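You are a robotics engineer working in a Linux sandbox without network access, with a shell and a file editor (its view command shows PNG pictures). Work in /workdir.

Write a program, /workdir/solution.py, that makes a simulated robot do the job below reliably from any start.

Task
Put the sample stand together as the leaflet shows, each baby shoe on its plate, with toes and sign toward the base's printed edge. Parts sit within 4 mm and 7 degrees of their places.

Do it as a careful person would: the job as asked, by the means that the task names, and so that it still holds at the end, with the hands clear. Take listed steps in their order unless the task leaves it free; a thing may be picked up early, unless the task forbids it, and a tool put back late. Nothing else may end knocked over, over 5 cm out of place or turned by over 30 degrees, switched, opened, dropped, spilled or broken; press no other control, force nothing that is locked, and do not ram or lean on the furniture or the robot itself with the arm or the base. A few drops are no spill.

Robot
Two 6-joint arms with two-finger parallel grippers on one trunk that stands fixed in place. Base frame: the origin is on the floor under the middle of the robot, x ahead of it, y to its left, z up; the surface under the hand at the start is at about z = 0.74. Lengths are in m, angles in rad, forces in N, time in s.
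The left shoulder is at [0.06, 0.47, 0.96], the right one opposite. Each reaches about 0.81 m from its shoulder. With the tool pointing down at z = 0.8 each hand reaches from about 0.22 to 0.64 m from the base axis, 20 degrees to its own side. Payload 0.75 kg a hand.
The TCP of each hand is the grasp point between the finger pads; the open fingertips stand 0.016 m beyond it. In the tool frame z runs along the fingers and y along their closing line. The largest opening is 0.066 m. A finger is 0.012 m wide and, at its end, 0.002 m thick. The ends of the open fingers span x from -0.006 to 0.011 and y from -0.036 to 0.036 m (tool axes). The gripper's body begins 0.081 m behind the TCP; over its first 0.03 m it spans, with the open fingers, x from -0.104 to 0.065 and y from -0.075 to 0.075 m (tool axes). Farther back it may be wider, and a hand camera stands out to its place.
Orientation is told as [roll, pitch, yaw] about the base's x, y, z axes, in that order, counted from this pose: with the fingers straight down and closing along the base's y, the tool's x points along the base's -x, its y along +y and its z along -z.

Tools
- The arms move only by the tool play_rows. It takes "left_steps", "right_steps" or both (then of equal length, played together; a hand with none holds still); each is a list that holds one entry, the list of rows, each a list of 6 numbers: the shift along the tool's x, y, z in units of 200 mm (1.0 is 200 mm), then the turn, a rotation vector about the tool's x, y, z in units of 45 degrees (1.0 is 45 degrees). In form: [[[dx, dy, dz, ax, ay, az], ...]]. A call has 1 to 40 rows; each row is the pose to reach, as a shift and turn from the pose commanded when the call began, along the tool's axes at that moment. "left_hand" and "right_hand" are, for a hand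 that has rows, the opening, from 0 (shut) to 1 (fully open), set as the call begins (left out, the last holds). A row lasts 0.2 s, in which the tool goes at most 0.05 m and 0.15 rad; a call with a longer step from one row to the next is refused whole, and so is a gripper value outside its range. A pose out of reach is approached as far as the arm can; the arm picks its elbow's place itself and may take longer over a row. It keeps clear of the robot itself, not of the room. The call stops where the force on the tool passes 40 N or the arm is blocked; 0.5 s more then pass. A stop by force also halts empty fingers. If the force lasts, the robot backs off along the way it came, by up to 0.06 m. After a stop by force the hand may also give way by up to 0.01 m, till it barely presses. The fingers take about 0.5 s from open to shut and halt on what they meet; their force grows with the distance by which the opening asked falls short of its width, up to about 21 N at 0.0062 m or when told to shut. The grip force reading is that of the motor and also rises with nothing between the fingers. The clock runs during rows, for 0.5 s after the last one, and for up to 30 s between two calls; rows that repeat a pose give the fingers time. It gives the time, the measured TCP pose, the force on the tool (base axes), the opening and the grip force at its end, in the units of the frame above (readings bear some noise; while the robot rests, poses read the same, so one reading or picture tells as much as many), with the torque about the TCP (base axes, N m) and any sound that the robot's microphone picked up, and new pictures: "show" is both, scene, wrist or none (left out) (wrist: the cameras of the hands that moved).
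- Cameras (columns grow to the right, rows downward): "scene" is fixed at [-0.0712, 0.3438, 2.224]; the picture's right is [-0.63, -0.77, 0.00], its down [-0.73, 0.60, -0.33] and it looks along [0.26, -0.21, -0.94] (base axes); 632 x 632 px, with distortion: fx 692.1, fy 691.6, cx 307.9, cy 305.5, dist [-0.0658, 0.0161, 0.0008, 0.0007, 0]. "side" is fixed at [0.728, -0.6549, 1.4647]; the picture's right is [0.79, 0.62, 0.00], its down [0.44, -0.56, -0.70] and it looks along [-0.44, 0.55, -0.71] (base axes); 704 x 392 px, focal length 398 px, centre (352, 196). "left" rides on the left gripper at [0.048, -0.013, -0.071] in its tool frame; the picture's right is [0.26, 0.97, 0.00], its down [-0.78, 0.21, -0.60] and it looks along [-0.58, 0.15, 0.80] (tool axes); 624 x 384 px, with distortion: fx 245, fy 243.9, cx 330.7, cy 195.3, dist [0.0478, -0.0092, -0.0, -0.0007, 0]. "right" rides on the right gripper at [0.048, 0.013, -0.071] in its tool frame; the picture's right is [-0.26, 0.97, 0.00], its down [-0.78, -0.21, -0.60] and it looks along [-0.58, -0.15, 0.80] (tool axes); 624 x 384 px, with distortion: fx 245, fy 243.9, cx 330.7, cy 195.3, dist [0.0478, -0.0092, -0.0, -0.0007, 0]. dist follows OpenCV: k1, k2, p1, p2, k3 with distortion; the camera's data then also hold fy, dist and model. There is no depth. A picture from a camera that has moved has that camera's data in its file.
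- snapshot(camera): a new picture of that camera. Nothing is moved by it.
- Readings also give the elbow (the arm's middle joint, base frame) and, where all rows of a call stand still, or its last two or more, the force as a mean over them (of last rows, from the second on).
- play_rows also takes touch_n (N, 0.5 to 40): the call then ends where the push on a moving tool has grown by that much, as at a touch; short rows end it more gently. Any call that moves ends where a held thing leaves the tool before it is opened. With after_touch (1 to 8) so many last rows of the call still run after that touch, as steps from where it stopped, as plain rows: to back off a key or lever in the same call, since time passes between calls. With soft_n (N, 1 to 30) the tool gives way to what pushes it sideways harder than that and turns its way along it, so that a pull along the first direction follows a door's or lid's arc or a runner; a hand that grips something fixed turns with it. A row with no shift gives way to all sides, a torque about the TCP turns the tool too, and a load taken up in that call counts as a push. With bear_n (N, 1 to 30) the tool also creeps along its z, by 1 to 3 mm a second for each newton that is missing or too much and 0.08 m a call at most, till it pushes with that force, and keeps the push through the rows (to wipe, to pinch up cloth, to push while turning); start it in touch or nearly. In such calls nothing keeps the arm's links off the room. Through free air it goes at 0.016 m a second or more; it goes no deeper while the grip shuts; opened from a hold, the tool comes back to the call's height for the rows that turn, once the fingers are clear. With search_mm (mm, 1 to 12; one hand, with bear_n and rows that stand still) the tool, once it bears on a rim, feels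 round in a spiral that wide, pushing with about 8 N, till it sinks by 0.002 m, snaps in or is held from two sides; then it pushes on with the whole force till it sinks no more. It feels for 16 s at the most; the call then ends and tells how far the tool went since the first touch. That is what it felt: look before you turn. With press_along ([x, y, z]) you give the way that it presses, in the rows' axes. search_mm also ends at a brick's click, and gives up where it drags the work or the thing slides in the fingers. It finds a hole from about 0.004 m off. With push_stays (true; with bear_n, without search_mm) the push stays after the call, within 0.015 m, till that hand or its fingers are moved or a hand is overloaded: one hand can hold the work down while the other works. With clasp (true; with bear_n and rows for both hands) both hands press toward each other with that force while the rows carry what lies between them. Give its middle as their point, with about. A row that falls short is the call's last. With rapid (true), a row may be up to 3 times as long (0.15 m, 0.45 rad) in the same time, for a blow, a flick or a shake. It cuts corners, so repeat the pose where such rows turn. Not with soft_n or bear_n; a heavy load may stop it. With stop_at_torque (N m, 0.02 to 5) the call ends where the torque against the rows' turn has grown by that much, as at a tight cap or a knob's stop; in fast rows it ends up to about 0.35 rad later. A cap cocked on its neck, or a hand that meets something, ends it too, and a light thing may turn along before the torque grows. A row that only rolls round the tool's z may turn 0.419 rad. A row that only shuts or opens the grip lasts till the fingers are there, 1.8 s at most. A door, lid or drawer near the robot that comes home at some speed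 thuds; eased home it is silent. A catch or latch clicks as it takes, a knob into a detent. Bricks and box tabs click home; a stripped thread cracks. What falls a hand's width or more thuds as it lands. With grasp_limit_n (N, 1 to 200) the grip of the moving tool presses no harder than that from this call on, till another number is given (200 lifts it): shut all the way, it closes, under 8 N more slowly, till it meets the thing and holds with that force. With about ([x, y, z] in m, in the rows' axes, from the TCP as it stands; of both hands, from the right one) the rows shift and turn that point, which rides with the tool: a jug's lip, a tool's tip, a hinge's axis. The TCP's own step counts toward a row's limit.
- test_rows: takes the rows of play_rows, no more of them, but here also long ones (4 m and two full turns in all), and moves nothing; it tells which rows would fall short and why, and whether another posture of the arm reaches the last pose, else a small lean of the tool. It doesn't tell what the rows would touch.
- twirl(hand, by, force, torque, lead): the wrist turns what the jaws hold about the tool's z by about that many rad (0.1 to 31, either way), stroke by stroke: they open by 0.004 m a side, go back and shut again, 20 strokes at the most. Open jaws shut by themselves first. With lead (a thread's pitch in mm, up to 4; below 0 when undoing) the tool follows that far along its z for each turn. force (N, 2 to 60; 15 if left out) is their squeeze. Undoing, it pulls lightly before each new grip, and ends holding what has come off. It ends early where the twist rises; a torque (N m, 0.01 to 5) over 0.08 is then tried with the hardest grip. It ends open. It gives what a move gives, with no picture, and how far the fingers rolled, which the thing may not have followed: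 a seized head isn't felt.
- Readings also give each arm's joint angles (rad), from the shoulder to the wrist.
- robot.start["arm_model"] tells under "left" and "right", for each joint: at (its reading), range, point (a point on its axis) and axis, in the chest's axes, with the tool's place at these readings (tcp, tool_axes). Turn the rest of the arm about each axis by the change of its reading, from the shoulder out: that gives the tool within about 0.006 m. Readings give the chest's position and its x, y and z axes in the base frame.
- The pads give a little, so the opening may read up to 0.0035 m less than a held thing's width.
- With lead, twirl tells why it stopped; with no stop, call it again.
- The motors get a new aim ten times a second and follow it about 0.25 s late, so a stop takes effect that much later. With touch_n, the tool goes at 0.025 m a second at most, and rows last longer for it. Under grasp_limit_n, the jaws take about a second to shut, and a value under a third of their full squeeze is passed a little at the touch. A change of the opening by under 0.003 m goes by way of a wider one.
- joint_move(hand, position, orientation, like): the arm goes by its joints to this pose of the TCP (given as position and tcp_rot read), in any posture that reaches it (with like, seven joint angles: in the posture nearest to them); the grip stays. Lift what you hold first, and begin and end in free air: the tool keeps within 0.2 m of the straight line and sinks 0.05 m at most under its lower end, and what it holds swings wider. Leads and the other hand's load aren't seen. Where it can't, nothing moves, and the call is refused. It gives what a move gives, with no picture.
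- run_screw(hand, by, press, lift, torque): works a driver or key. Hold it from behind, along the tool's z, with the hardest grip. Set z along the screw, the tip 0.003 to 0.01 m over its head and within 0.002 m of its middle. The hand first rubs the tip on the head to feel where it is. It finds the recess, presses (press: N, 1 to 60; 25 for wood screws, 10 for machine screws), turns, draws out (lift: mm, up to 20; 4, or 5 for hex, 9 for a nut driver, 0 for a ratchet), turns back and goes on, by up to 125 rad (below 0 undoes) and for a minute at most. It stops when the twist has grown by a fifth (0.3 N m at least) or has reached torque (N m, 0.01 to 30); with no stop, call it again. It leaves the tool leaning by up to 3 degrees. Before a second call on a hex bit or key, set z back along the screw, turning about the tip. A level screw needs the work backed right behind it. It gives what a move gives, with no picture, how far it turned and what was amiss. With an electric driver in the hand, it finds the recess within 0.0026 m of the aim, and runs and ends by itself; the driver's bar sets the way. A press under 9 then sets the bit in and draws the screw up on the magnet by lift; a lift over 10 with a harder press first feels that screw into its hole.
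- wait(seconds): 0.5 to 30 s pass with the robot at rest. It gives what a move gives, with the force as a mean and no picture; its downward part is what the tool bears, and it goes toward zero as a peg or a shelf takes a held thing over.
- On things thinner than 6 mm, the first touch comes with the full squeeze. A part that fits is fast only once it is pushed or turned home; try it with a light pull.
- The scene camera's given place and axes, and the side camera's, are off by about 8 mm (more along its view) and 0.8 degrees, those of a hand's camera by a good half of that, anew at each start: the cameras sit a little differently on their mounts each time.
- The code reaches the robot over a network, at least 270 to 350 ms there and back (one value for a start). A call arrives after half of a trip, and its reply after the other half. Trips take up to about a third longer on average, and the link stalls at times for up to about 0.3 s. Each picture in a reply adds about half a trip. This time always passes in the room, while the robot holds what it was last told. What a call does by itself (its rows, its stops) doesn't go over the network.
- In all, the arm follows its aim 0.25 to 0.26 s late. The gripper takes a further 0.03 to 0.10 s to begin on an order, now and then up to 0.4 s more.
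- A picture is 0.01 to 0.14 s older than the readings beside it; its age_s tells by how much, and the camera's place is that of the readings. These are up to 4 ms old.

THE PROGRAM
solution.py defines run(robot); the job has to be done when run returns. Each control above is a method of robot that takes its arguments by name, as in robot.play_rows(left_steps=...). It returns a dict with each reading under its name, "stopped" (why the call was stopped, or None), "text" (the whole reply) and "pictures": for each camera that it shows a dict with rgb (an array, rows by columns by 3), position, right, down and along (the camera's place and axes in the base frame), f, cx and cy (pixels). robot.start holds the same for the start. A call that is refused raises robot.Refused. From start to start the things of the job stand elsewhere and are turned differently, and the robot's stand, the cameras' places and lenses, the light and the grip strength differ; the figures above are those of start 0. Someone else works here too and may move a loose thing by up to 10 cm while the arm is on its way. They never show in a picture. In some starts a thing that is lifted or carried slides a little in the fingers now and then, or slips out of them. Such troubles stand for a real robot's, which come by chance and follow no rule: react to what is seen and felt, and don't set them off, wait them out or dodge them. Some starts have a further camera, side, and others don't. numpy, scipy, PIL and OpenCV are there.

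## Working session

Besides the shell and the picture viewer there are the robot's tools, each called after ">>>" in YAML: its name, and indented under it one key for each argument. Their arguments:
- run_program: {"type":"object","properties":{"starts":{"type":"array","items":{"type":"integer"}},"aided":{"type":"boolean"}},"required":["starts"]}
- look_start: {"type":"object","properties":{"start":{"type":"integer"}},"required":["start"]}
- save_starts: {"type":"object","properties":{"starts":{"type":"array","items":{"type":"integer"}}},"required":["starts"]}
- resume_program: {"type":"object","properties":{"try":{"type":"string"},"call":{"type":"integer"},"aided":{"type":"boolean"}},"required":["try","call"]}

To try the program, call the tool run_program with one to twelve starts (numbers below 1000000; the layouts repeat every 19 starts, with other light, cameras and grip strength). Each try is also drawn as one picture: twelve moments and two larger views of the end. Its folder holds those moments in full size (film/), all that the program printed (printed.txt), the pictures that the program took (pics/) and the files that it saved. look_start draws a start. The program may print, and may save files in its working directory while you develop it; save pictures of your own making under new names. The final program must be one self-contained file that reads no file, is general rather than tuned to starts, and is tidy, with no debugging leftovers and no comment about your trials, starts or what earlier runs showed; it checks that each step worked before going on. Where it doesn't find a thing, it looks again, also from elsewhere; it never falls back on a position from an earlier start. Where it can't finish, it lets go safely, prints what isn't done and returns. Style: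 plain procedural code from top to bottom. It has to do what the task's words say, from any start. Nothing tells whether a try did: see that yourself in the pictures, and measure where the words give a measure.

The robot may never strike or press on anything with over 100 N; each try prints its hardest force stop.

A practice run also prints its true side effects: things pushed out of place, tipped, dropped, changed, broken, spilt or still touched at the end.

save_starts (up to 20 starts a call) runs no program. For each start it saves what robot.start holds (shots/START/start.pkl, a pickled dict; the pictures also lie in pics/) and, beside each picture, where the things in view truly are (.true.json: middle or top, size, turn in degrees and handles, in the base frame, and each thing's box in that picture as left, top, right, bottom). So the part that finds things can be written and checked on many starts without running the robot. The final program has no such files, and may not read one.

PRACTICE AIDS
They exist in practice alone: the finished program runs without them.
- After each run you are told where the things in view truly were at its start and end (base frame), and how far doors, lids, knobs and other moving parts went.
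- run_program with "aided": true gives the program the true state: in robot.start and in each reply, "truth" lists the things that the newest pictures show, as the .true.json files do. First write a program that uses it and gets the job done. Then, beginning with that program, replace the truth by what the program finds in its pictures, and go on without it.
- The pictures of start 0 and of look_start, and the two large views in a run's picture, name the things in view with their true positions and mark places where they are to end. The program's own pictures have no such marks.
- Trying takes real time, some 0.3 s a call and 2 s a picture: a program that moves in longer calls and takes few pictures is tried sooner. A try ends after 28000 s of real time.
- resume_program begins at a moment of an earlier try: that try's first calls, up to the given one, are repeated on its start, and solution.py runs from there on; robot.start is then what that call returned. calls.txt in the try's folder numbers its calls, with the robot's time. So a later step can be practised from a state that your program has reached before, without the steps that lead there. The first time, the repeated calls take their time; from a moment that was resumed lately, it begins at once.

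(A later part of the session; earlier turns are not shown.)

>>> run_program:
  starts: [200,201,202,203,204,205,206,207,208,209]
  aided: false

```text
start 200: the program ran to its end; ended at 1243 s after 417 calls; force stops 0; side effects: none; picture: runs/028_start200/film.png
truly, at the start (base frame, m): stand base middle [0.35, 0.14, 0.752], turned -108.0 degrees; short post middle [0.53, 0.512, 0.767], turned 157.0 degrees; shoe plate middle [0.386, 0.672, 0.752], turned -127.0 degrees; yellow baby shoe middle [0.316, -0.161, 0.773], turned -72.0 degrees; medium post middle [0.585, 0.28, 0.787], turned -101.0 degrees; shoe plate middle [0.303, 0.512, 0.752], turned 23.0 degrees; pink baby shoe middle [0.374, -0.346, 0.773], turned -177.0 degrees; long post middle [0.603, 0.378, 0.802], turned -101.0 degrees; shoe plate middle [0.309, 0.376, 0.752], turned -100.0 degrees; light blue baby shoe middle [0.554, 0.03, 0.773], turned 9.0 degrees; sign post middle [0.472, 0.351, 0.831], turned 98.0 degrees; purple sign middle [0.52, -0.18, 0.781], turned -84.0 degrees; shoe strap middle [0.323, -0.159, 0.79], turned to -0.0 degrees (shut 0.0, open 110.0); shoe strap middle [0.553, 0.037, 0.79], turned to -0.0 degrees (shut 0.0, open 110.0); shoe strap middle [0.374, -0.353, 0.79], turned to -0.0 degrees (shut 0.0, open 110.0); sign block middle [0.52, -0.18, 0.749], turned -84.0 degrees
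truly, at the end (base frame, m): stand base middle [0.35, 0.14, 0.752], turned -108.0 degrees; short post middle [0.358, 0.242, 0.773], turned 72.0 degrees; shoe plate middle [0.359, 0.242, 0.799], turned 73.0 degrees; yellow baby shoe middle [0.363, 0.242, 0.839], turned 72.0 degrees; medium post middle [0.326, 0.147, 0.788], turned 161.0 degrees; shoe plate middle [0.327, 0.147, 0.829], turned 72.0 degrees; pink baby shoe middle [0.33, 0.146, 0.869], turned 71.0 degrees; long post middle [0.295, 0.053, 0.803], turned 72.0 degrees; shoe plate middle [0.296, 0.053, 0.859], turned 72.0 degrees; light blue baby shoe middle [0.298, 0.053, 0.899], turned 71.0 degrees; sign post middle [0.428, 0.113, 0.837], turned -108.0 degrees; purple sign middle [0.428, 0.113, 0.951], turned -108.0 degrees; shoe strap middle [0.356, 0.244, 0.856], turned to -0.0 degrees (shut 0.0, open 110.0)
truly, parts that move: shoe strap turns from 0 (shut) to 110 (open) degrees: -0 at the start, -0 to -0 on the way, -0 at the end; shoe strap turns from 0 (shut) to 110 (open) degrees: -0 at the start, -0 to -0 on the way, -0 at the end; shoe strap turns from 0 (shut) to 110 (open) degrees: -0 at the start, -0 to -0 on the way, -0 at the end; shoe strap turns from 0 (shut) to 110 (open) degrees: -0 at the start, -0 to -0 on the way, -0 at the end; shoe strap turns from 0 (shut) to 110 (open) degrees: -0 at the start, -0 to -0 on the way, -0 at the end; shoe strap turns from 0 (shut) to 110 (open) degrees: -0 at the start, -0 to -0 on the way, -0 at the end; shoe strap turns from 0 (shut) to 110 (open) degrees: -0 at the start, -0 to -0 on the way, -0 at the end; shoe strap turns from 0 (shut) to 110 (open) degrees: -0 at the start, -0 to -0 on the way, -0 at the end
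the stand is put together

start 201: the program ran to its end; ended at 1336 s after 433 calls; force stops 0; side effects: none; picture: runs/028_start201/film.png
truly, at the start (base frame, m): stand base middle [0.491, 0.26, 0.752], turned -96.0 degrees; short post middle [0.51, 0.49, 0.767], turned -30.0 degrees; shoe plate middle [0.386, 0.7, 0.752], turned -163.0 degrees; yellow baby shoe middle [0.365, -0.098, 0.773], turned -78.0 degrees; medium post middle [0.572, 0.536, 0.787], turned -96.0 degrees; shoe plate middle [0.386, 0.5, 0.752], turned -115.0 degrees; pink baby shoe middle [0.455, -0.264, 0.773], turned -121.0 degrees; long post middle [0.584, 0.635, 0.802], turned -96.0 degrees; shoe plate middle [0.699, 0.339, 0.752], turned 4.0 degrees; light blue baby shoe middle [0.394, 0.02, 0.773], turned -91.0 degrees; sign post middle [0.565, 0.466, 0.831], turned -122.0 degrees; purple sign middle [0.546, -0.085, 0.781], turned -67.0 degrees; shoe strap middle [0.373, -0.097, 0.79], turned to -0.0 degrees (shut 0.0, open 110.0); shoe strap middle [0.402, 0.019, 0.79], turned to -0.0 degrees (shut 0.0, open 110.0); shoe strap middle [0.461, -0.268, 0.79], turned to -0.0 degrees (shut 0.0, open 110.0); sign block middle [0.546, -0.085, 0.749], turned -67.0 degrees
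truly, at the end (base frame, m): stand base middle [0.491, 0.26, 0.752], turned -96.0 degrees; short post middle [0.477, 0.361, 0.773], turned 84.0 degrees; shoe plate middle [0.478, 0.361, 0.799], turned 84.0 degrees; yellow baby shoe middle [0.481, 0.361, 0.84], turned 84.0 degrees; medium post middle [0.466, 0.262, 0.788], turned 174.0 degrees; shoe plate middle [0.467, 0.262, 0.829], turned 84.0 degrees; pink baby shoe middle [0.471, 0.262, 0.869], turned 84.0 degrees; long post middle [0.457, 0.162, 0.803], turned 84.0 degrees; shoe plate middle [0.457, 0.162, 0.859], turned 84.0 degrees; light blue baby shoe middle [0.46, 0.163, 0.899], turned 83.0 degrees; sign post middle [0.573, 0.251, 0.837], turned 84.0 degrees; purple sign middle [0.573, 0.25, 0.951], turned -96.0 degrees; shoe strap middle [0.474, 0.362, 0.856], turned to -0.0 degrees (shut 0.0, open 110.0); shoe strap middle [0.463, 0.263, 0.886], turned to -0.0 degrees (shut 0.0, open 110.0); shoe strap middle [0.453, 0.164, 0.916], turned to -0.0 degrees (shut 0.0, open 110.0); post rack middle [0.58, 0.611, 0.75], turned -97.0 degrees
truly, parts that move: shoe strap turns from 0 (shut) to 110 (open) degrees: -0 at the start, -0 to -0 on the way, -0 at the end; shoe strap turns from 0 (shut) to 110 (open) degrees: -0 at the start, -0 to -0 on the way, -0 at the end; shoe strap turns from 0 (shut) to 110 (open) degrees: -0 at the start, -0 to -0 on the way, -0 at the end; shoe strap turns from 0 (shut) to 110 (open) degrees: -0 at the start, -0 to -0 on the way, -0 at the end; shoe strap turns from 0 (shut) to 110 (open) degrees: -0 at the start, -0 to -0 on the way, -0 at the end; shoe strap turns from 0 (shut) to 110 (open) degrees: -0 at the start, -0 to -0 on the way, -0 at the end; shoe strap turns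 from 0 (shut) to 110 (open) degrees: -0 at the start, -0 to -0 on the way, -0 at the end; shoe strap turns from 0 (shut) to 110 (open) degrees: -0 at the start, -0 to -0 on the way, -0 at the end
the yellow shoe isn't seen where it was
the stand is put together

start 202: the program ran to its end; ended at 1310 s after 444 calls; force stops 0; side effects: none; picture: runs/028_start202/film.png
truly, at the start (base frame, m): stand base middle [0.485, 0.173, 0.752], turned -6.0 degrees; short post middle [0.514, 0.373, 0.767], turned 85.0 degrees; shoe plate middle [0.447, 0.696, 0.752], turned -6.0 degrees; yellow baby shoe middle [0.372, -0.123, 0.773], turned -90.0 degrees; medium post middle [0.612, 0.345, 0.787], turned -93.0 degrees; shoe plate middle [0.422, 0.5, 0.752], turned -87.0 degrees; pink baby shoe middle [0.482, -0.271, 0.773], turned 39.0 degrees; long post middle [0.616, 0.445, 0.802], turned -93.0 degrees; shoe plate middle [0.348, 0.353, 0.752], turned -86.0 degrees; light blue baby shoe middle [0.374, -0.017, 0.773], turned -104.0 degrees; sign post middle [0.716, 0.532, 0.831], turned -78.0 degrees; purple sign middle [0.567, -0.07, 0.781], turned -85.0 degrees; shoe strap middle [0.477, -0.265, 0.79], turned to -0.0 degrees (shut 0.0, open 110.0); shoe strap middle [0.379, -0.123, 0.79], turned to -0.0 degrees (shut 0.0, open 110.0); shoe strap middle [0.381, -0.019, 0.79], turned to -0.0 degrees (shut 0.0, open 110.0); sign block middle [0.567, -0.07, 0.749], turned -85.0 degrees
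truly, at the end (base frame, m): stand base middle [0.485, 0.173, 0.752], turned -6.0 degrees; short post middle [0.383, 0.159, 0.773], turned -6.0 degrees; shoe plate middle [0.482, 0.149, 0.829], turned 175.0 degrees; yellow baby shoe middle [0.384, 0.163, 0.839], turned 174.0 degrees; medium post middle [0.482, 0.148, 0.788], turned 174.0 degrees; shoe plate middle [0.383, 0.159, 0.799], turned 174.0 degrees; pink baby shoe middle [0.482, 0.153, 0.869], turned 175.0 degrees; long post middle [0.582, 0.138, 0.803], turned 174.0 degrees; shoe plate middle [0.582, 0.138, 0.859], turned 174.0 degrees; light blue baby shoe middle [0.582, 0.142, 0.899], turned 174.0 degrees; sign post middle [0.494, 0.255, 0.837], turned -6.0 degrees; purple sign middle [0.493, 0.255, 0.951], turned -7.0 degrees
truly, parts that move: shoe strap turns from 0 (shut) to 110 (open) degrees: -0 at the start, -0 to -0 on the way, -0 at the end; shoe strap turns from 0 (shut) to 110 (open) degrees: -0 at the start, -0 to -0 on the way, -0 at the end; shoe strap turns from 0 (shut) to 110 (open) degrees: -0 at the start, -0 to -0 on the way, -0 at the end; shoe strap turns from 0 (shut) to 110 (open) degrees: -0 at the start, -0 to -0 on the way, -0 at the end; shoe strap turns from 0 (shut) to 110 (open) degrees: -0 at the start, -0 to -0 on the way, -0 at the end; shoe strap turns from 0 (shut) to 110 (open) degrees: -0 at the start, -0 to -0 on the way, -0 at the end; shoe strap turns from 0 (shut) to 110 (open) degrees: -0 at the start, -0 to -0 on the way, -0 at the end; shoe strap turns from 0 (shut) to 110 (open) degrees: -0 at the start, -0 to -0 on the way, -0 at the end
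the stand is put together

start 203: the program ran to its end; ended at 1232 s after 411 calls; force stops 0; side effects: none; picture: runs/028_start203/film.png
truly, at the start (base frame, m): stand base middle [0.499, 0.201, 0.752], turned 10.0 degrees; short post middle [0.279, 0.275, 0.767], turned 82.0 degrees; shoe plate middle [0.374, 0.678, 0.752], turned 127.0 degrees; yellow baby shoe middle [0.41, -0.058, 0.773], turned -83.0 degrees; medium post middle [0.624, 0.402, 0.787], turned -55.0 degrees; shoe plate middle [0.313, 0.518, 0.752], turned -95.0 degrees; pink baby shoe middle [0.486, -0.253, 0.773], turned 177.0 degrees; long post middle [0.567, 0.484, 0.802], turned -55.0 degrees; shoe plate middle [0.401, 0.423, 0.752], turned -97.0 degrees; light blue baby shoe middle [0.409, 0.028, 0.773], turned -89.0 degrees; sign post middle [0.526, 0.643, 0.831], turned -24.0 degrees; purple sign middle [0.541, -0.02, 0.781], turned -116.0 degrees; shoe strap middle [0.417, -0.057, 0.79], turned to -0.0 degrees (shut 0.0, open 110.0); shoe strap middle [0.485, -0.261, 0.79], turned to -0.0 degrees (shut 0.0, open 110.0); shoe strap middle [0.416, 0.028, 0.79], turned to -0.0 degrees (shut 0.0, open 110.0); sign block middle [0.541, -0.02, 0.749], turned -116.0 degrees
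truly, at the end (base frame, m): stand base middle [0.499, 0.201, 0.752], turned 10.0 degrees; short post middle [0.405, 0.159, 0.773], turned 100.0 degrees; shoe plate middle [0.503, 0.177, 0.829], turned -170.0 degrees; yellow baby shoe middle [0.405, 0.163, 0.839], turned -170.0 degrees; medium post middle [0.503, 0.176, 0.788], turned -80.0 degrees; shoe plate middle [0.405, 0.16, 0.799], turned -170.0 degrees; pink baby shoe middle [0.502, 0.18, 0.869], turned -170.0 degrees; long post middle [0.602, 0.193, 0.803], turned -80.0 degrees; shoe plate middle [0.601, 0.193, 0.859], turned -170.0 degrees; light blue baby shoe middle [0.601, 0.197, 0.899], turned -171.0 degrees; sign post middle [0.486, 0.282, 0.837], turned 10.0 degrees; purple sign middle [0.486, 0.281, 0.951], turned 10.0 degrees
truly, parts that move: shoe strap turns from 0 (shut) to 110 (open) degrees: -0 at the start, -0 to -0 on the way, -0 at the end; shoe strap turns from 0 (shut) to 110 (open) degrees: -0 at the start, -0 to -0 on the way, -0 at the end; shoe strap turns from 0 (shut) to 110 (open) degrees: -0 at the start, -0 to -0 on the way, -0 at the end; shoe strap turns from 0 (shut) to 110 (open) degrees: -0 at the start, -0 to -0 on the way, -0 at the end; shoe strap turns from 0 (shut) to 110 (open) degrees: -0 at the start, -0 to -0 on the way, -0 at the end; shoe strap turns from 0 (shut) to 110 (open) degrees: -0 at the start, -0 to -0 on the way, -0 at the end; shoe strap turns from 0 (shut) to 110 (open) degrees: -0 at the start, -0 to -0 on the way, -0 at the end; shoe strap turns from 0 (shut) to 110 (open) degrees: -0 at the start, -0 to -0 on the way, -0 at the end
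the stand is put together

start 204: the program ran to its end; ended at 1324 s after 444 calls; force stops 0; side effects: none; picture: runs/028_start204/film.png
truly, at the start (base frame, m): stand base middle [0.459, 0.088, 0.752], turned -6.0 degrees; short post middle [0.645, 0.454, 0.767], turned -57.0 degrees; shoe plate middle [0.367, 0.568, 0.752], turned 30.0 degrees; yellow baby shoe middle [0.413, -0.227, 0.773], turned -92.0 degrees; medium post middle [0.533, 0.355, 0.787], turned -90.0 degrees; shoe plate middle [0.392, 0.416, 0.752], turned -85.0 degrees; pink baby shoe middle [0.469, -0.368, 0.773], turned -50.0 degrees; long post middle [0.533, 0.455, 0.802], turned -90.0 degrees; shoe plate middle [0.364, 0.277, 0.752], turned -74.0 degrees; light blue baby shoe middle [0.362, -0.111, 0.773], turned 84.0 degrees; sign post middle [0.596, 0.255, 0.831], turned -70.0 degrees; purple sign middle [0.582, -0.192, 0.781], turned -76.0 degrees; shoe strap middle [0.42, -0.228, 0.79], turned to -0.0 degrees (shut 0.0, open 110.0); shoe strap middle [0.475, -0.363, 0.79], turned to -0.0 degrees (shut 0.0, open 110.0); shoe strap middle [0.355, -0.11, 0.79], turned to -0.0 degrees (shut 0.0, open 110.0); sign block middle [0.582, -0.192, 0.749], turned -76.0 degrees
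truly, at the end (base frame, m): stand base middle [0.459, 0.088, 0.752], turned -6.0 degrees; short post middle [0.357, 0.074, 0.773], turned 174.0 degrees; shoe plate middle [0.455, 0.064, 0.829], turned 173.0 degrees; yellow baby shoe middle [0.356, 0.078, 0.839], turned 173.0 degrees; medium post middle [0.456, 0.063, 0.788], turned 174.0 degrees; shoe plate middle [0.357, 0.076, 0.799], turned 174.0 degrees; pink baby shoe middle [0.456, 0.067, 0.869], turned 174.0 degrees; long post middle [0.556, 0.052, 0.803], turned 174.0 degrees; shoe plate middle [0.555, 0.053, 0.859], turned 174.0 degrees; light blue baby shoe middle [0.556, 0.056, 0.899], turned 174.0 degrees; sign post middle [0.468, 0.169, 0.837], turned -6.0 degrees; purple sign middle [0.468, 0.169, 0.951], turned -6.0 degrees; post rack middle [0.533, 0.43, 0.75], turned -90.0 degrees
truly, parts that move: shoe strap turns from 0 (shut) to 110 (open) degrees: -0 at the start, -0 to -0 on the way, -0 at the end; shoe strap turns from 0 (shut) to 110 (open) degrees: -0 at the start, -0 to -0 on the way, -0 at the end; shoe strap turns from 0 (shut) to 110 (open) degrees: -0 at the start, -0 to -0 on the way, -0 at the end; shoe strap turns from 0 (shut) to 110 (open) degrees: -0 at the start, -0 to -0 on the way, -0 at the end; shoe strap turns from 0 (shut) to 110 (open) degrees: 0.1 at the start, 0.1 to 0.1 on the way, 0.1 at the end; shoe strap turns from 0 (shut) to 110 (open) degrees: 0.1 at the start, 0.1 to 0.1 on the way, 0.1 at the end; shoe strap turns from 0 (shut) to 110 (open) degrees: 0.1 at the start, 0.1 to 0.1 on the way, 0.1 at the end; shoe strap turns from 0 (shut) to 110 (open) degrees: 0.1 at the start, 0.1 to 0.1 on the way, 0.1 at the end
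the stand is put together

start 205: the program ran to its end; ended at 341 s after 55 calls; force stops 0; side effects: none; picture: runs/028_start205/film.png
truly, at the start (base frame, m): stand base middle [0.341, 0.257, 0.752], turned -83.0 degrees; short post middle [0.304, 0.577, 0.767], turned 140.0 degrees; shoe plate middle [0.364, 0.73, 0.752], turned 111.0 degrees; yellow baby shoe middle [0.271, -0.04, 0.773], turned -96.0 degrees; medium post middle [0.539, 0.485, 0.787], turned -111.0 degrees; shoe plate middle [0.63, 0.296, 0.752], turned -72.0 degrees; pink baby shoe middle [0.346, -0.217, 0.773], turned -6.0 degrees; long post middle [0.574, 0.579, 0.802], turned -111.0 degrees; shoe plate middle [0.281, 0.514, 0.752], turned -87.0 degrees; light blue baby shoe middle [0.353, 0.045, 0.773], turned 92.0 degrees; sign post middle [0.493, 0.74, 0.831], turned 5.0 degrees; purple sign middle [0.481, -0.001, 0.781], turned -70.0 degrees; shoe strap middle [0.278, -0.041, 0.79], turned to -0.0 degrees (shut 0.0, open 110.0); shoe strap middle [0.346, 0.044, 0.79], turned to -0.0 degrees (shut 0.0, open 110.0); shoe strap middle [0.347, -0.209, 0.79], turned to -0.0 degrees (shut 0.0, open 110.0); sign block middle [0.481, -0.001, 0.749], turned -70.0 degrees
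truly, at the end (base frame, m): stand base middle [0.341, 0.257, 0.752], turned -83.0 degrees; short post middle [0.304, 0.577, 0.767], turned 140.0 degrees; shoe plate middle [0.364, 0.73, 0.752], turned 111.0 degrees; yellow baby shoe middle [0.271, -0.04, 0.773], turned -96.0 degrees; medium post middle [0.539, 0.485, 0.787], turned -111.0 degrees; shoe plate middle [0.63, 0.296, 0.752], turned -72.0 degrees; pink baby shoe middle [0.346, -0.217, 0.773], turned -6.0 degrees; long post middle [0.574, 0.579, 0.802], turned -111.0 degrees; shoe plate middle [0.281, 0.514, 0.752], turned -87.0 degrees; light blue baby shoe middle [0.353, 0.045, 0.773], turned 92.0 degrees; sign post middle [0.493, 0.74, 0.831], turned 5.0 degrees; purple sign middle [0.481, -0.001, 0.781], turned -70.0 degrees; post rack middle [0.565, 0.555, 0.75], turned -111.0 degrees
truly, parts that move: shoe strap turns from 0 (shut) to 110 (open) degrees: -0 at the start, -0 to -0 on the way, -0 at the end; shoe strap turns from 0 (shut) to 110 (open) degrees: -0 at the start, -0 to -0 on the way, -0 at the end; shoe strap turns from 0 (shut) to 110 (open) degrees: -0 at the start, -0 to -0 on the way, -0 at the end; shoe strap turns from 0 (shut) to 110 (open) degrees: -0 at the start, -0 to -0 on the way, -0 at the end
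stopped: not found: yellow shoe
not in place: short post, medium post, long post, sign post, low plate, middle plate, high plate, yellow shoe, pink shoe, blue shoe, sign

start 206: the program ran to its end; ended at 1182 s after 390 calls; force stops 0; side effects: none; picture: runs/028_start206/film.png
truly, at the start (base frame, m): stand base middle [0.328, 0.088, 0.752], turned -93.0 degrees; short post middle [0.458, 0.526, 0.767], turned -167.0 degrees; shoe plate middle [0.372, 0.546, 0.752], turned -170.0 degrees; yellow baby shoe middle [0.299, -0.23, 0.773], turned -100.0 degrees; medium post middle [0.564, 0.252, 0.787], turned -103.0 degrees; shoe plate middle [0.351, 0.406, 0.752], turned -97.0 degrees; pink baby shoe middle [0.384, -0.362, 0.773], turned -82.0 degrees; long post middle [0.587, 0.35, 0.802], turned -103.0 degrees; shoe plate middle [0.302, 0.306, 0.752], turned -101.0 degrees; light blue baby shoe middle [0.3, -0.137, 0.773], turned -88.0 degrees; sign post middle [0.443, 0.3, 0.831], turned -167.0 degrees; purple sign middle [0.455, -0.166, 0.781], turned -110.0 degrees; shoe strap middle [0.391, -0.361, 0.79], turned to -0.0 degrees (shut 0.0, open 110.0); shoe strap middle [0.306, -0.232, 0.79], turned to -0.0 degrees (shut 0.0, open 110.0); shoe strap middle [0.308, -0.137, 0.79], turned to -0.0 degrees (shut 0.0, open 110.0); sign block middle [0.455, -0.166, 0.749], turned -110.0 degrees
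truly, at the end (base frame, m): stand base middle [0.328, 0.088, 0.752], turned -93.0 degrees; short post middle [0.309, 0.189, 0.773], turned 177.0 degrees; shoe plate middle [0.299, -0.01, 0.859], turned 86.0 degrees; yellow baby shoe middle [0.313, 0.189, 0.839], turned 86.0 degrees; medium post middle [0.303, 0.089, 0.788], turned -3.0 degrees; shoe plate middle [0.304, 0.09, 0.829], turned 86.0 degrees; pink baby shoe middle [0.308, 0.089, 0.869], turned 86.0 degrees; long post middle [0.298, -0.011, 0.803], turned 86.0 degrees; shoe plate middle [0.31, 0.189, 0.799], turned 87.0 degrees; light blue baby shoe middle [0.302, -0.011, 0.899], turned 86.0 degrees; sign post middle [0.41, 0.084, 0.837], turned 87.0 degrees; purple sign middle [0.41, 0.084, 0.951], turned -93.0 degrees; shoe strap middle [0.305, 0.19, 0.856], turned to -0.0 degrees (shut 0.0, open 110.0)
truly, parts that move: shoe strap turns from 0 (shut) to 110 (open) degrees: -0 at the start, -0 to -0 on the way, -0 at the end; shoe strap turns from 0 (shut) to 110 (open) degrees: -0 at the start, -0 to -0 on the way, -0 at the end; shoe strap turns from 0 (shut) to 110 (open) degrees: -0 at the start, -0 to 0.1 on the way, 0.1 at the end; shoe strap turns from 0 (shut) to 110 (open) degrees: -0 at the start, -0 to -0 on the way, -0 at the end; shoe strap turns from 0 (shut) to 110 (open) degrees: 0.1 at the start, 0.1 to 0.1 on the way, 0.1 at the end; shoe strap turns from 0 (shut) to 110 (open) degrees: -0 at the start, -0 to -0 on the way, -0 at the end; shoe strap turns from 0 (shut) to 110 (open) degrees: -0 at the start, -0 to -0 on the way, -0 at the end; shoe strap turns from 0 (shut) to 110 (open) degrees: -0 at the start, -0 to -0 on the way, -0 at the end
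the stand is put together

start 207: the program ran to its end; ended at 1281 s after 430 calls; force stops 0; side effects: none; picture: runs/028_start207/film.png
truly, at the start (base frame, m): stand base middle [0.426, 0.191, 0.752], turned -98.0 degrees; short post middle [0.597, 0.322, 0.767], turned -102.0 degrees; shoe plate middle [0.375, 0.66, 0.752], turned 110.0 degrees; yellow baby shoe middle [0.309, -0.152, 0.773], turned -101.0 degrees; medium post middle [0.528, 0.449, 0.787], turned -87.0 degrees; shoe plate middle [0.353, 0.519, 0.752], turned -114.0 degrees; pink baby shoe middle [0.537, -0.283, 0.773], turned 20.0 degrees; long post middle [0.523, 0.549, 0.802], turned -87.0 degrees; shoe plate middle [0.386, 0.41, 0.752], turned -92.0 degrees; light blue baby shoe middle [0.422, -0.038, 0.773], turned -102.0 degrees; sign post middle [0.637, 0.372, 0.831], turned 57.0 degrees; purple sign middle [0.58, -0.076, 0.781], turned -60.0 degrees; shoe strap middle [0.316, -0.154, 0.79], turned to -0.0 degrees (shut 0.0, open 110.0); shoe strap middle [0.429, -0.04, 0.79], turned to -0.0 degrees (shut 0.0, open 110.0); shoe strap middle [0.535, -0.276, 0.79], turned to -0.0 degrees (shut 0.0, open 110.0); sign block middle [0.58, -0.076, 0.749], turned -60.0 degrees
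truly, at the end (base frame, m): stand base middle [0.426, 0.191, 0.752], turned -98.0 degrees; short post middle [0.416, 0.293, 0.773], turned 81.0 degrees; shoe plate middle [0.403, 0.194, 0.829], turned 82.0 degrees; yellow baby shoe middle [0.421, 0.291, 0.839], turned 82.0 degrees; medium post middle [0.402, 0.194, 0.788], turned 172.0 degrees; shoe plate middle [0.417, 0.293, 0.799], turned 81.0 degrees; pink baby shoe middle [0.407, 0.193, 0.869], turned 82.0 degrees; long post middle [0.388, 0.095, 0.803], turned 82.0 degrees; shoe plate middle [0.388, 0.095, 0.859], turned 82.0 degrees; light blue baby shoe middle [0.392, 0.095, 0.899], turned 82.0 degrees; sign post middle [0.507, 0.179, 0.837], turned -98.0 degrees; purple sign middle [0.508, 0.179, 0.951], turned -98.0 degrees; shoe strap middle [0.413, 0.293, 0.856], turned to -0.0 degrees (shut 0.0, open 110.0); post rack middle [0.524, 0.524, 0.75], turned -87.0 degrees; shoe strap middle [0.399, 0.195, 0.886], turned to -0.0 degrees (shut 0.0, open 110.0)
truly, parts that move: shoe strap turns from 0 (shut) to 110 (open) degrees: -0 at the start, -0 to -0 on the way, -0 at the end; shoe strap turns from 0 (shut) to 110 (open) degrees: -0 at the start, -0 to -0 on the way, -0 at the end; shoe strap turns from 0 (shut) to 110 (open) degrees: -0 at the start, -0 to -0 on the way, -0 at the end; shoe strap turns from 0 (shut) to 110 (open) degrees: -0 at the start, -0 to -0 on the way, -0 at the end; shoe strap turns from 0 (shut) to 110 (open) degrees: -0 at the start, -0 to -0 on the way, -0 at the end; shoe strap turns from 0 (shut) to 110 (open) degrees: -0 at the start, -0 to -0 on the way, -0 at the end; shoe strap turns from 0 (shut) to 110 (open) degrees: -0 at the start, -0 to -0 on the way, -0 at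 the end; shoe strap turns from 0 (shut) to 110 (open) degrees: -0 at the start, -0 to -0 on the way, -0 at the end
the stand is put together

start 208: the program ran to its end; ended at 1250 s after 428 calls; force stops 0; side effects: none; picture: runs/028_start208/film.png
truly, at the start (base frame, m): stand base middle [0.521, 0.274, 0.752], turned -170.0 degrees; short post middle [0.744, 0.668, 0.767], turned 71.0 degrees; shoe plate middle [0.489, 0.79, 0.752], turned 11.0 degrees; yellow baby shoe middle [0.466, -0.052, 0.773], turned -94.0 degrees; medium post middle [0.627, 0.482, 0.787], turned -91.0 degrees; shoe plate middle [0.406, 0.643, 0.752], turned -86.0 degrees; pink baby shoe middle [0.412, -0.183, 0.773], turned 107.0 degrees; long post middle [0.628, 0.582, 0.802], turned -91.0 degrees; shoe plate middle [0.431, 0.504, 0.752], turned -112.0 degrees; light blue baby shoe middle [0.47, 0.059, 0.773], turned -87.0 degrees; sign post middle [0.82, 0.43, 0.831], turned -180.0 degrees; purple sign middle [0.604, 0.023, 0.781], turned -99.0 degrees; shoe strap middle [0.478, 0.06, 0.79], turned to -0.0 degrees (shut 0.0, open 110.0); shoe strap middle [0.405, -0.185, 0.79], turned to -0.0 degrees (shut 0.0, open 110.0); shoe strap middle [0.473, -0.053, 0.79], turned to -0.0 degrees (shut 0.0, open 110.0); sign block middle [0.604, 0.023, 0.749], turned -99.0 degrees
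truly, at the end (base frame, m): stand base middle [0.521, 0.274, 0.752], turned -170.0 degrees; short post middle [0.616, 0.316, 0.773], turned 10.0 degrees; shoe plate middle [0.616, 0.315, 0.799], turned 9.0 degrees; yellow baby shoe middle [0.616, 0.312, 0.839], turned 10.0 degrees; medium post middle [0.517, 0.298, 0.788], turned 10.0 degrees; shoe plate middle [0.419, 0.28, 0.859], turned 11.0 degrees; pink baby shoe middle [0.518, 0.294, 0.869], turned 10.0 degrees; long post middle [0.419, 0.281, 0.803], turned 100.0 degrees; shoe plate middle [0.518, 0.298, 0.829], turned 10.0 degrees; light blue baby shoe middle [0.42, 0.276, 0.899], turned 11.0 degrees; sign post middle [0.536, 0.193, 0.837], turned -170.0 degrees; purple sign middle [0.536, 0.193, 0.951], turned -170.0 degrees; shoe strap middle [0.419, 0.284, 0.916], turned to -0.0 degrees (shut 0.0, open 110.0); shoe strap middle [0.517, 0.301, 0.886], turned to -0.0 degrees (shut 0.0, open 110.0); shoe strap middle [0.614, 0.319, 0.856], turned to -0.0 degrees (shut 0.0, open 110.0)
truly, parts that move: shoe strap turns from 0 (shut) to 110 (open) degrees: -0 at the start, -0 to -0 on the way, -0 at the end; shoe strap turns from 0 (shut) to 110 (open) degrees: -0 at the start, -0 to -0 on the way, -0 at the end; shoe strap turns from 0 (shut) to 110 (open) degrees: -0 at the start, -0 to -0 on the way, -0 at the end; shoe strap turns from 0 (shut) to 110 (open) degrees: -0 at the start, -0 to -0 on the way, -0 at the end; shoe strap turns from 0 (shut) to 110 (open) degrees: -0 at the start, -0 to -0 on the way, -0 at the end; shoe strap turns from 0 (shut) to 110 (open) degrees: -0 at the start, -0 to -0 on the way, -0 at the end; shoe strap turns from 0 (shut) to 110 (open) degrees: -0 at the start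, -0 to -0 on the way, -0 at the end; shoe strap turns from 0 (shut) to 110 (open) degrees: -0 at the start, -0 to -0 on the way, -0 at the end
the stand is put together

start 209: the program ran to its end; ended at 1272 s after 430 calls; force stops 0; side effects: none; picture: runs/028_start209/film.png
truly, at the start (base frame, m): stand base middle [0.457, 0.142, 0.752], turned -100.0 degrees; short post middle [0.396, 0.504, 0.767], turned -14.0 degrees; shoe plate middle [0.298, 0.606, 0.752], turned -144.0 degrees; yellow baby shoe middle [0.348, -0.195, 0.773], turned -107.0 degrees; medium post middle [0.495, 0.392, 0.787], turned -87.0 degrees; shoe plate middle [0.288, 0.455, 0.752], turned 99.0 degrees; pink baby shoe middle [0.338, -0.377, 0.773], turned 91.0 degrees; long post middle [0.489, 0.492, 0.802], turned -87.0 degrees; shoe plate middle [0.319, 0.364, 0.752], turned -88.0 degrees; light blue baby shoe middle [0.301, -0.084, 0.773], turned -78.0 degrees; sign post middle [0.467, 0.349, 0.831], turned -179.0 degrees; purple sign middle [0.491, -0.133, 0.781], turned -107.0 degrees; shoe strap middle [0.355, -0.197, 0.79], turned to -0.0 degrees (shut 0.0, open 110.0); shoe strap middle [0.309, -0.083, 0.79], turned to -0.0 degrees (shut 0.0, open 110.0); shoe strap middle [0.331, -0.377, 0.79], turned to -0.0 degrees (shut 0.0, open 110.0); sign block middle [0.491, -0.133, 0.749], turned -107.0 degrees
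truly, at the end (base frame, m): stand base middle [0.457, 0.142, 0.752], turned -100.0 degrees; short post middle [0.451, 0.245, 0.773], turned -10.0 degrees; shoe plate middle [0.452, 0.245, 0.799], turned 80.0 degrees; yellow baby shoe middle [0.456, 0.245, 0.839], turned 79.0 degrees; medium post middle [0.433, 0.147, 0.788], turned -100.0 degrees; shoe plate middle [0.416, 0.049, 0.859], turned 80.0 degrees; pink baby shoe middle [0.437, 0.146, 0.869], turned 80.0 degrees; long post middle [0.415, 0.048, 0.803], turned 80.0 degrees; shoe plate middle [0.434, 0.147, 0.829], turned 80.0 degrees; light blue baby shoe middle [0.419, 0.048, 0.899], turned 80.0 degrees; sign post middle [0.538, 0.127, 0.837], turned 80.0 degrees; purple sign middle [0.538, 0.128, 0.951], turned -100.0 degrees; post rack middle [0.491, 0.467, 0.75], turned -87.0 degrees; shoe strap middle [0.448, 0.246, 0.856], turned to -0.0 degrees (shut 0.0, open 110.0)
truly, parts that move: shoe strap turns from 0 (shut) to 110 (open) degrees: -0 at the start, -0 to -0 on the way, -0 at the end; shoe strap turns from 0 (shut) to 110 (open) degrees: -0 at the start, -0 to -0 on the way, -0 at the end; shoe strap turns from 0 (shut) to 110 (open) degrees: -0 at the start, -0 to -0 on the way, -0 at the end; shoe strap turns from 0 (shut) to 110 (open) degrees: -0 at the start, -0 to -0 on the way, -0 at the end; shoe strap turns from 0 (shut) to 110 (open) degrees: -0 at the start, -0 to -0 on the way, -0 at the end; shoe strap turns from 0 (shut) to 110 (open) degrees: -0 at the start, -0 to -0 on the way, -0 at the end; shoe strap turns from 0 (shut) to 110 (open) degrees: -0 at the start, -0 to -0 on the way, -0 at the end; shoe strap turns from 0 (shut) to 110 (open) degrees: -0 at the start, -0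 to -0 on the way, -0 at the end
the stand is put together
```

```bash
cd /workdir && ls runs/028_start205 runs/028_start205/pics | head -90 && cat runs/028_start205/calls.txt | cut -c1-150 | head -70; cat ld.py; cat mont.py
```

```text
runs/028_start205:
calls.txt
film
film.png
pics
printed.txt
solution.py

runs/028_start205/pics:
000_left.json
000_left.png
000_right.json
000_right.png
000_scene.json
000_scene.png
000_side.json
000_side.png
003_left.json
003_left.png
005_left.json
005_left.png
009_right.json
009_right.png
011_right.json
011_right.png
012_left.json
012_left.png
014_left.json
014_left.png
016_left.json
016_left.png
018_left.json
018_left.png
020_left.json
020_left.png
024_right.json
024_right.png
026_right.json
026_right.png
028_right.json
028_right.png
031_right.json
031_right.png
032_right.json
032_right.png
036_left.json
036_left.png
037_left.json
037_left.png
041_right.json
041_right.png
042_right.json
042_right.png
045_scene.json
045_scene.png
046_left.json
046_left.png
048_left.json
048_left.png
049_left.json
049_left.png
052_right.json
052_right.png
054_right.json
054_right.png
055_right.json
055_right.png
058_left.json
058_left.png
061_left.json
061_left.png
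063_left.json
063_left.png
065_right.json
065_right.png
067_right.json
067_right.png
068_right.json
068_right.png
071_left.json
071_left.png
074_left.json
074_left.png
076_left.json
076_left.png
079_right.json
079_right.png
080_right.json
080_right.png
082_right.json
1 0.9 s joint_move
2 2.8 s play_rows
3 6.4 s play_rows
4 8.6 s play_rows
5 9.8 s joint_move
6 11.5 s play_rows
7 16.5 s play_rows
8 18.8 s play_rows
9 23.9 s play_rows
10 31.6 s play_rows
11 39.8 s play_rows
12 46.7 s play_rows
13 54.0 s play_rows
14 59.8 s play_rows
15 65.9 s play_rows
16 74.0 s play_rows
17 78.3 s play_rows
18 87.5 s play_rows
19 88.7 s play_rows
20 94.7 s play_rows
21 100.1 s play_rows
22 105.3 s play_rows
23 111.2 s play_rows
24 117.1 s play_rows
25 123.2 s play_rows
26 130.2 s play_rows
27 136.5 s play_rows
28 137.1 s snapshot
29 173.3 s play_rows
30 177.5 s play_rows
31 184.8 s play_rows
32 190.0 s play_rows
33 196.1 s play_rows
34 202.4 s play_rows
35 208.4 s play_rows
36 213.5 s play_rows
37 223.8 s play_rows
38 233.3 s play_rows
39 236.4 s play_rows
40 243.9 s play_rows
41 248.3 s play_rows
42 254.8 s play_rows
43 261.9 s play_rows
44 266.7 s play_rows
45 271.2 s play_rows
46 280.9 s play_rows
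47 290.3 s play_rows
48 291.7 s play_rows
49 301.1 s play_rows
50 305.9 s play_rows
51 313.5 s play_rows
52 320.3 s play_rows
53 324.8 s play_rows
54 333.5 s play_rows
55 341.0 s play_rows
import glob,os
os.environ['OMP_NUM_THREADS']=os.environ['OPENBLAS_NUM_THREADS']='1'
for f in sorted(glob.glob('/workdir/src/[a-z]_*.py')): exec(compile(open(f).read(),f,'exec'))
exec(open('/workdir/dev.py').read())
from mont import sheet
def open_run(r,s):
    global RUN,START,LOGS
    RUN=f'/workdir/runs/{r:03d}_start{s}'; START,LOGS=pickle.load(open(RUN+'/log.pkl','rb'))
    WORLD.cov,WORLD.nodes,WORLD.arms,WORLD.cameras,WORLD.things,WORLD.unknown=np.zeros((0,0)),[],{},{},{},[]
    for side in SIDES:
        arm=WORLD.arms[side]=add_arm(side,solve(side,read_pose(START,side)))
        arm.camera,arm.lag=add_camera(side,START['pictures'][side],arm),JOINT_LAG.copy(); arm.width,arm.near,arm.watched=START[side+'_grip_width'],False,False
def reply(k):
    r=dict(LOGS[k-1][2]); r['pictures']={c:{**p,'rgb':np.ascontiguousarray(cv2.imread(f'{RUN}/st/{k:03d}{c}.png')[...,::-1])} for c,p in r['pictures'].items()}; return r
def load_state(k,tag='look'):
    d=pickle.load(open(f'{RUN}/st/{k:03d}{tag}.pkl','rb')); rays={n:c.rays for n,c in WORLD.cameras.items()}
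    nodes=[Bag(**n) for n in d['nodes']]; by={n.name:n for n in nodes}
    for n in nodes:
        for a,v in list(vars(n).items()):
            if isinstance(v,tuple) and len(v)==2 and v[0]=='@': setattr(n,a,by[v[1]])
        if hasattr(n,'grip'): n.grip=Bag(**n.grip)
        if hasattr(n,'kind'): n.shape=SHAPES[n.kind]; n.fit=None; n.failures=getattr(n,'failures',[]); n.lost=getattr(n,'lost',False)
        if n.name in rays: n.rays=rays[n.name]
    WORLD.nodes,WORLD.cov,WORLD.unknown,WORLD.table_spots=nodes,d['cov'],d['unknown'],d['spots']
    WORLD.arms={n.side:n for n in nodes if n.side}; WORLD.things={n.name:n for n in nodes if hasattr(n,'kind')}; WORLD.cameras={n.name:n for n in nodes if n.name in rays}
def truth_at(k):
    T={}
    for n,a,r in LOGS[:k]:
        for name in {t['name'] for t in r.get('truth',[])}: T[name]=[t for t in r['truth'] if t['name']==name]
    return [t for v in T.values() for t in v]
import pickle, cv2, numpy as np, sys
def load(s): return pickle.load(open(f'/workdir/shots/{s}/start.pkl','rb'))
def save(n,im): cv2.imwrite('/workdir/v/'+n+'.png', np.ascontiguousarray(im[...,::-1]))
if __name__=='__main__':
    d=load(0)
    for c,p in d['pictures'].items():
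        save('s0_'+c, cv2.resize(p['rgb'],None,fx=2.5,fy=2.5,interpolation=cv2.INTER_CUBIC))
    for k in range(0,19,6):
        ims=[load(s)['pictures']['scene']['rgb'] for s in range(k,min(k+6,19))]
        while len(ims)<6: ims.append(ims[0]*0)
        save(f'sc{k}', np.vstack([np.hstack(ims[:3]),np.hstack(ims[3:])]))
def sheet(name,ims,cols=3,sc=1.0,flip=True,gamma=1.0,labels=None):
    o=[]
    for i,im in enumerate(ims):
        im=im[::-1,::-1] if flip else im
        im=cv2.resize(im,None,fx=sc,fy=sc,interpolation=cv2.INTER_CUBIC)
        if gamma!=1: im=(255*(im/255.)**gamma).astype(np.uint8)
        im=np.ascontiguousarray(im)
        cv2.putText(im,str(i if labels is None else labels[i]),(5,20),0,0.7,(255,0,0),2)
        o.append(im)
    H=max(i.shape[0] for i in o); W=max(i.shape[1] for i in o)
    o=[np.pad(i,((0,H-i.shape[0]),(0,W-i.shape[1]),(0,0))) for i in o]
    while len(o)%cols: o.append(o[0]*0)
    save(name,np.vstack([np.hstack(o[k:k+cols]) for k in range(0,len(o),cols)]))
```

View /workdir/runs/028_start205/film.png

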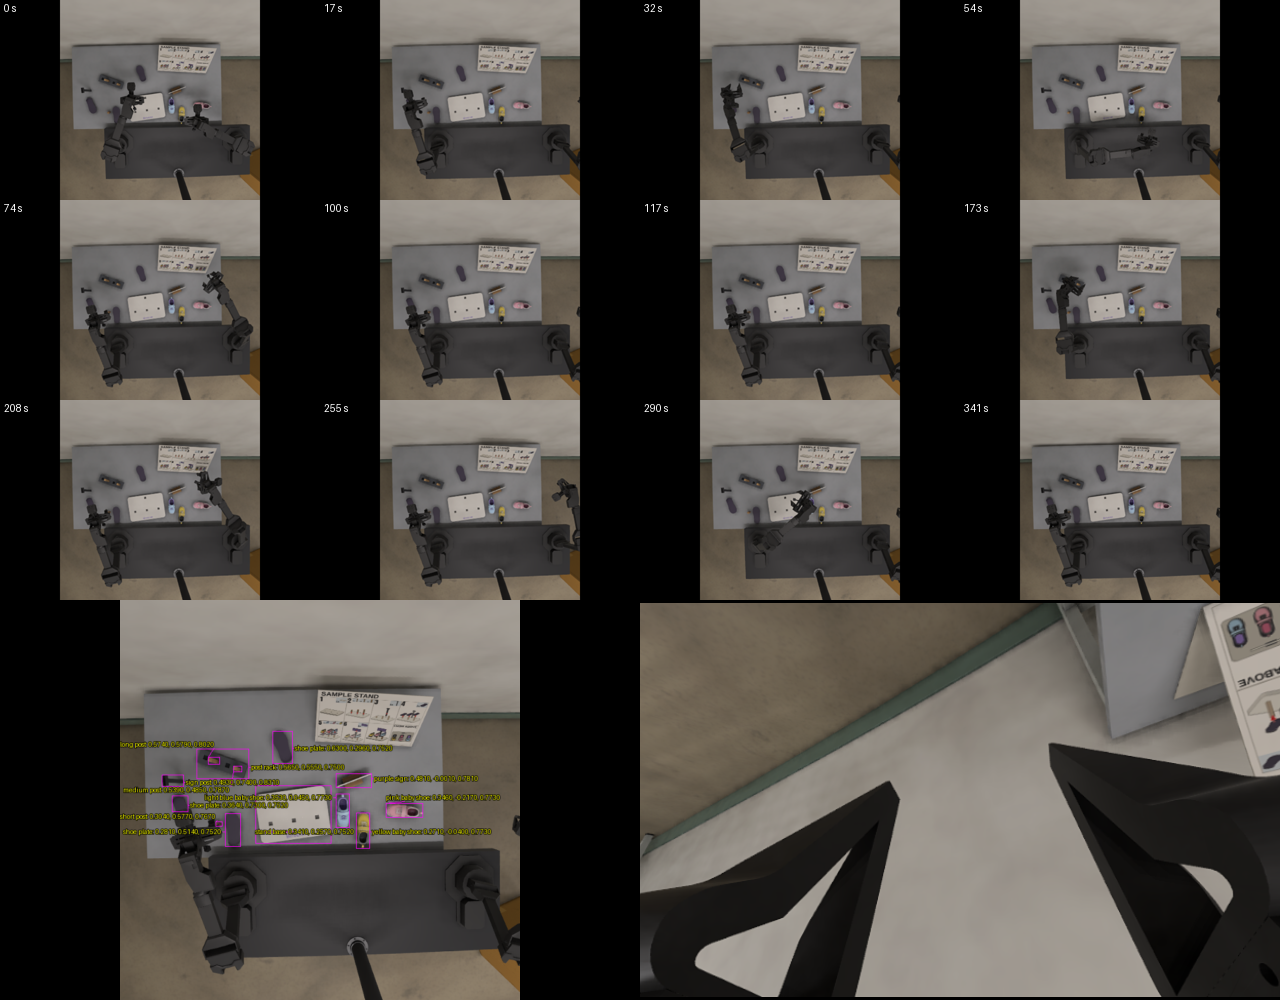

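```bash
cd /workdir && cat dev.py | head -120; cat solution_dev.py; cat trace.py | head -60; cat runs/028_start205/pics/016_left.json
```

```text
import pickle,glob,time,sys,os,resource
np.set_printoptions(precision=1,suppress=True,linewidth=170)
NM={'stand base':'base','shoe plate':'plate','purple sign':'sign','sign block':'block','post rack':'rack','yellow baby shoe':'yellow shoe','pink baby shoe':'pink shoe','light blue baby shoe':'blue shoe'}
U=np.array([57.3,57.3,57.3,1e3,1e3,1e3])
def tpose(t):
    n=NM.get(t['name'],t['name']); s=SHAPES[n]; c=(s.low+s.high)/2
    P=pose(position=t['centre'])@turn(Z,np.radians(t['yaw']))@pose(position=-c)
    if P[2,3]<.747: P[2,3]=.746 if n=='sign' else .745 if P[2,3]>.743 else .74
    return n,P
def overlay(view,fits,sc=2):
    im=cv2.resize((255*(view.rgb/255.)**.7).astype(np.uint8),None,fx=sc,fy=sc,interpolation=cv2.INTER_CUBIC)
    for f in fits:
        if f is None: continue
        for u,w in zip(f.lines.pixels,f.worth):
            cv2.circle(im,tuple(int(x) for x in np.round(((u+.5)*sc-.5)*16)),14,(0,255,0) if w>.4 else (0,80,255) if w>.12 else (255,0,0),-1,cv2.LINE_AA,4)
    return im
def truth_of(th,T):
    c=middle(th); tt=[t for t in T if th.kind==NM.get(t['name'],t['name']) and 'size' in t]
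    if not tt: return None
    t=min(tt,key=lambda t:np.linalg.norm(t['centre']-c)); R=where(th); yaw=np.degrees(np.arctan2(R[1,0],R[0,0]))
    m=90 if th.kind in POST_LENGTH else 180 if th.kind in('sign post','rack','block') else 360
    return (c-t['centre'])*1e3,(yaw-t['yaw']+m/2)%m-m/2,t
def tap(robot):
    """log all replies"""
    WORLD.log=[]; WORLD.truth={}
    def keep(r):
        for t in r.get('truth',[]):
            if 'size' in t: WORLD.truth[t['name'],tuple(t['centre'])]=t
    keep(robot.start)
    R=Bag(start=robot.start,Refused=robot.Refused)
    def wrap(n):
        def f(**k):
            r=getattr(robot,n)(**k); keep(r)
            WORLD.log.append((n,k,{**r,'pictures':{c:{**p,'rgb':None} for c,p in r.get('pictures',{}).items()}}))
            for c,p in r.get('pictures',{}).items(): cv2.imwrite(f'st/{len(WORLD.log):03d}{c}.png',p['rgb'][...,::-1])
            return r
        return f
    for n in('play_rows','snapshot','joint_move','wait'): setattr(R,n,wrap(n))
    return R
def aid_init():
    k=0
    for t in WORLD.truth.values():
        n,P=tpose(t); key=n
        if n=='plate': k+=1; key=f'plate {k}'
        th=add_thing(key,n); relocate(th,None,P,spread((.002,.002,.02),(.003,.003,.0003))); th.known=True
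    WORLD.unknown=[]
SHOT=[0]
def shot(view,tag):
    SHOT[0]+=1; cv2.imwrite(f'o{SHOT[0]:02d}_{tag}.png',overlay(view,[t.fit for t in WORLD.things.values() if getattr(t,'seen',None) is not None])[::-1,::-1,::-1])

_ep,_ne,_fl=edge_profiles,nearest_edges,fit_lines; _K=Bag()
def edge_profiles(view,lines,reach): _K.lines=lines; return _ep(view,lines,reach)
def nearest_edges(*a): r=_ne(*a); _K.worth=r[1]; return r
def fit_lines(*a):
    f=_fl(*a)
    if f: f.lines,f.worth=_K.lines,_K.worth
    return f
import glob,os
os.environ['OMP_NUM_THREADS']=os.environ['OPENBLAS_NUM_THREADS']='1'
for f in sorted(glob.glob('/workdir/src/[a-z]_*.py')): exec(compile(open(f).read(),f,'exec'))
cv2.setNumThreads(1)
exec(open('/workdir/dev.py').read())
exec(open('/workdir/trace.py').read())
import sys,traceback,functools
_run=run; LOG=open('trace.txt','w')
def say(*a): print(*a,file=LOG,flush=True)
_print=print
def print(*a,**k):
    _print(*a,**k)
    if 'file' not in k: say('!!',*a)
def last_truth():
    T={}
    for n,k,r in WORLD.log[-3:] or []:
        for name in {t['name'] for t in r.get('truth',[])}: T[name]=[t for t in r['truth'] if t['name']==name]
    return [t for v in T.values() for t in v]
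def err(t):
    e=truth_of(t,last_truth()) if t.known else None
    if not e: return '-'
    b=WORLD.things['base']; eb=truth_of(b,[x for n,k,r in WORLD.log[::-1] for x in r.get('truth',[]) if x['name']=='stand base'][:1]) if b.known and t is not b else None
    d=e[0]-(eb[0] if eb else 0)
    return '('+','.join(f'{v:.0f}' for v in d)+f')y{e[1]:.0f}t{e[2]["tilt"]}'
def brief(v):
    if isinstance(v,Bag): return getattr(v,'name',None) or ('grip '+gdesc(v) if hasattr(v,'held') else getattr(v,'what','.'))
    if isinstance(v,np.ndarray) and v.shape==(4,4): return str(v[:3,3]*1e3)
    return '' if isinstance(v,(dict,list,np.ndarray)) else str(v)
def gdesc(g):
    H=g.held; p=apply(H,PINCH[None])[0]; return f"({p[0]*1e3:.0f},{p[1]*1e3:.0f},{p[2]*1e3:.0f})p{np.degrees(np.arctan2(-H[2,0],-H[2,2])):.0f}s{g.slant:.1f}"
def traced(n):
    f=globals()[n]
    def g(*a,**k):
        if n!='watch': say(f'#{len(WORLD.log)}',n,*[brief(v) for v in a])
        for v in a[::-1]:
            if isinstance(v,Bag) and hasattr(v,'kind') and n!='find_again': WORLD.focus=v
        if n in('find_again','recover'): dump(n)
        r=f(*a,**k)
        if n=='set_in': say('   seated',SEAT[0])
        if n=='watch' and not a[0].watched: say('!! unwatched')
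        if n=='check_stand': say('   final',*[f'{x[:4]} {offset_from_seat(WORLD.things[x])*U}' for x in (*SHOE_PLATES,'sign')])
        if n=='find_again': say('   found',r,err(a[0]))
        return r
    globals()[n]=g
for n in('pick','put','pass_over','set_in','find_again','recover','watch','check_stand','clear_hands'): traced(n)
SEAT=[0]; _is=is_seated
def is_seated(p):
    SEAT[0]=offset_from_seat(p)*U; return _is(p)
def dump(tag):
    flat=lambda n:{k:(('@',v.name) if isinstance(v,Bag) and hasattr(v,'at') else vars(v) if k=='grip' else v) for k,v in vars(n).items() if k not in('shape','fit','rays')}
    pickle.dump(dict(nodes=[flat(n) for n in WORLD.nodes],cov=WORLD.cov,unknown=WORLD.unknown,spots=getattr(WORLD,'table_spots',None)),open(f'st/{len(WORLD.log):03d}{tag}.pkl','wb'))
os.makedirs('st',exist_ok=True)
FITS={}; _track=track
def track(view,thing):
    r=_track(view,thing)
    if r is not None: FITS[view.camera.name,thing.name]=(r,thing.fit)
    else: FITS.pop((view.camera.name,thing.name),None)
    return r
def after_look(views,tag):
    t=getattr(WORLD,'focus',None)
    if t is None: return
    o=f'  #{len(WORLD.log)} {tag} w{views[-1].camera.parent.width*1e3:.1f}'
    fs=lambda x:','.join((lambda r:'-' if not r else f'{"T" if r[0] else "F"}{r[1].support*100:.0f}/{r[1].surprise:.0f}')(FITS.get((v.camera.name,x.name))) for v in views)
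    for x in [t]+([seat_of(t.name)[0]] if t.name in sum(ALL,[]) and (holder_of(t) or t.parent) else []): o+=f" | {x.name[:6]} {fs(x)} {err(x)}"
    o+=''.join(f' [{x.name} {fs(x)}]' for x in WORLD.things.values() if x.seen is False and x is not t)
    say(o)
{"position": [0.3594, -0.0101, 1.116], "right": [-0.762, 0.5931, -0.2601], "down": [0.5192, 0.7995, 0.3022], "along": [0.3871, 0.0952, -0.9171], "f": 245.0, "cx": 330.7, "cy": 195.3, "fy": 243.9, "dist": [0.0478, -0.0092, -0.0, -0.0007, 0], "model": "radial", "age_s": 0.08}
```

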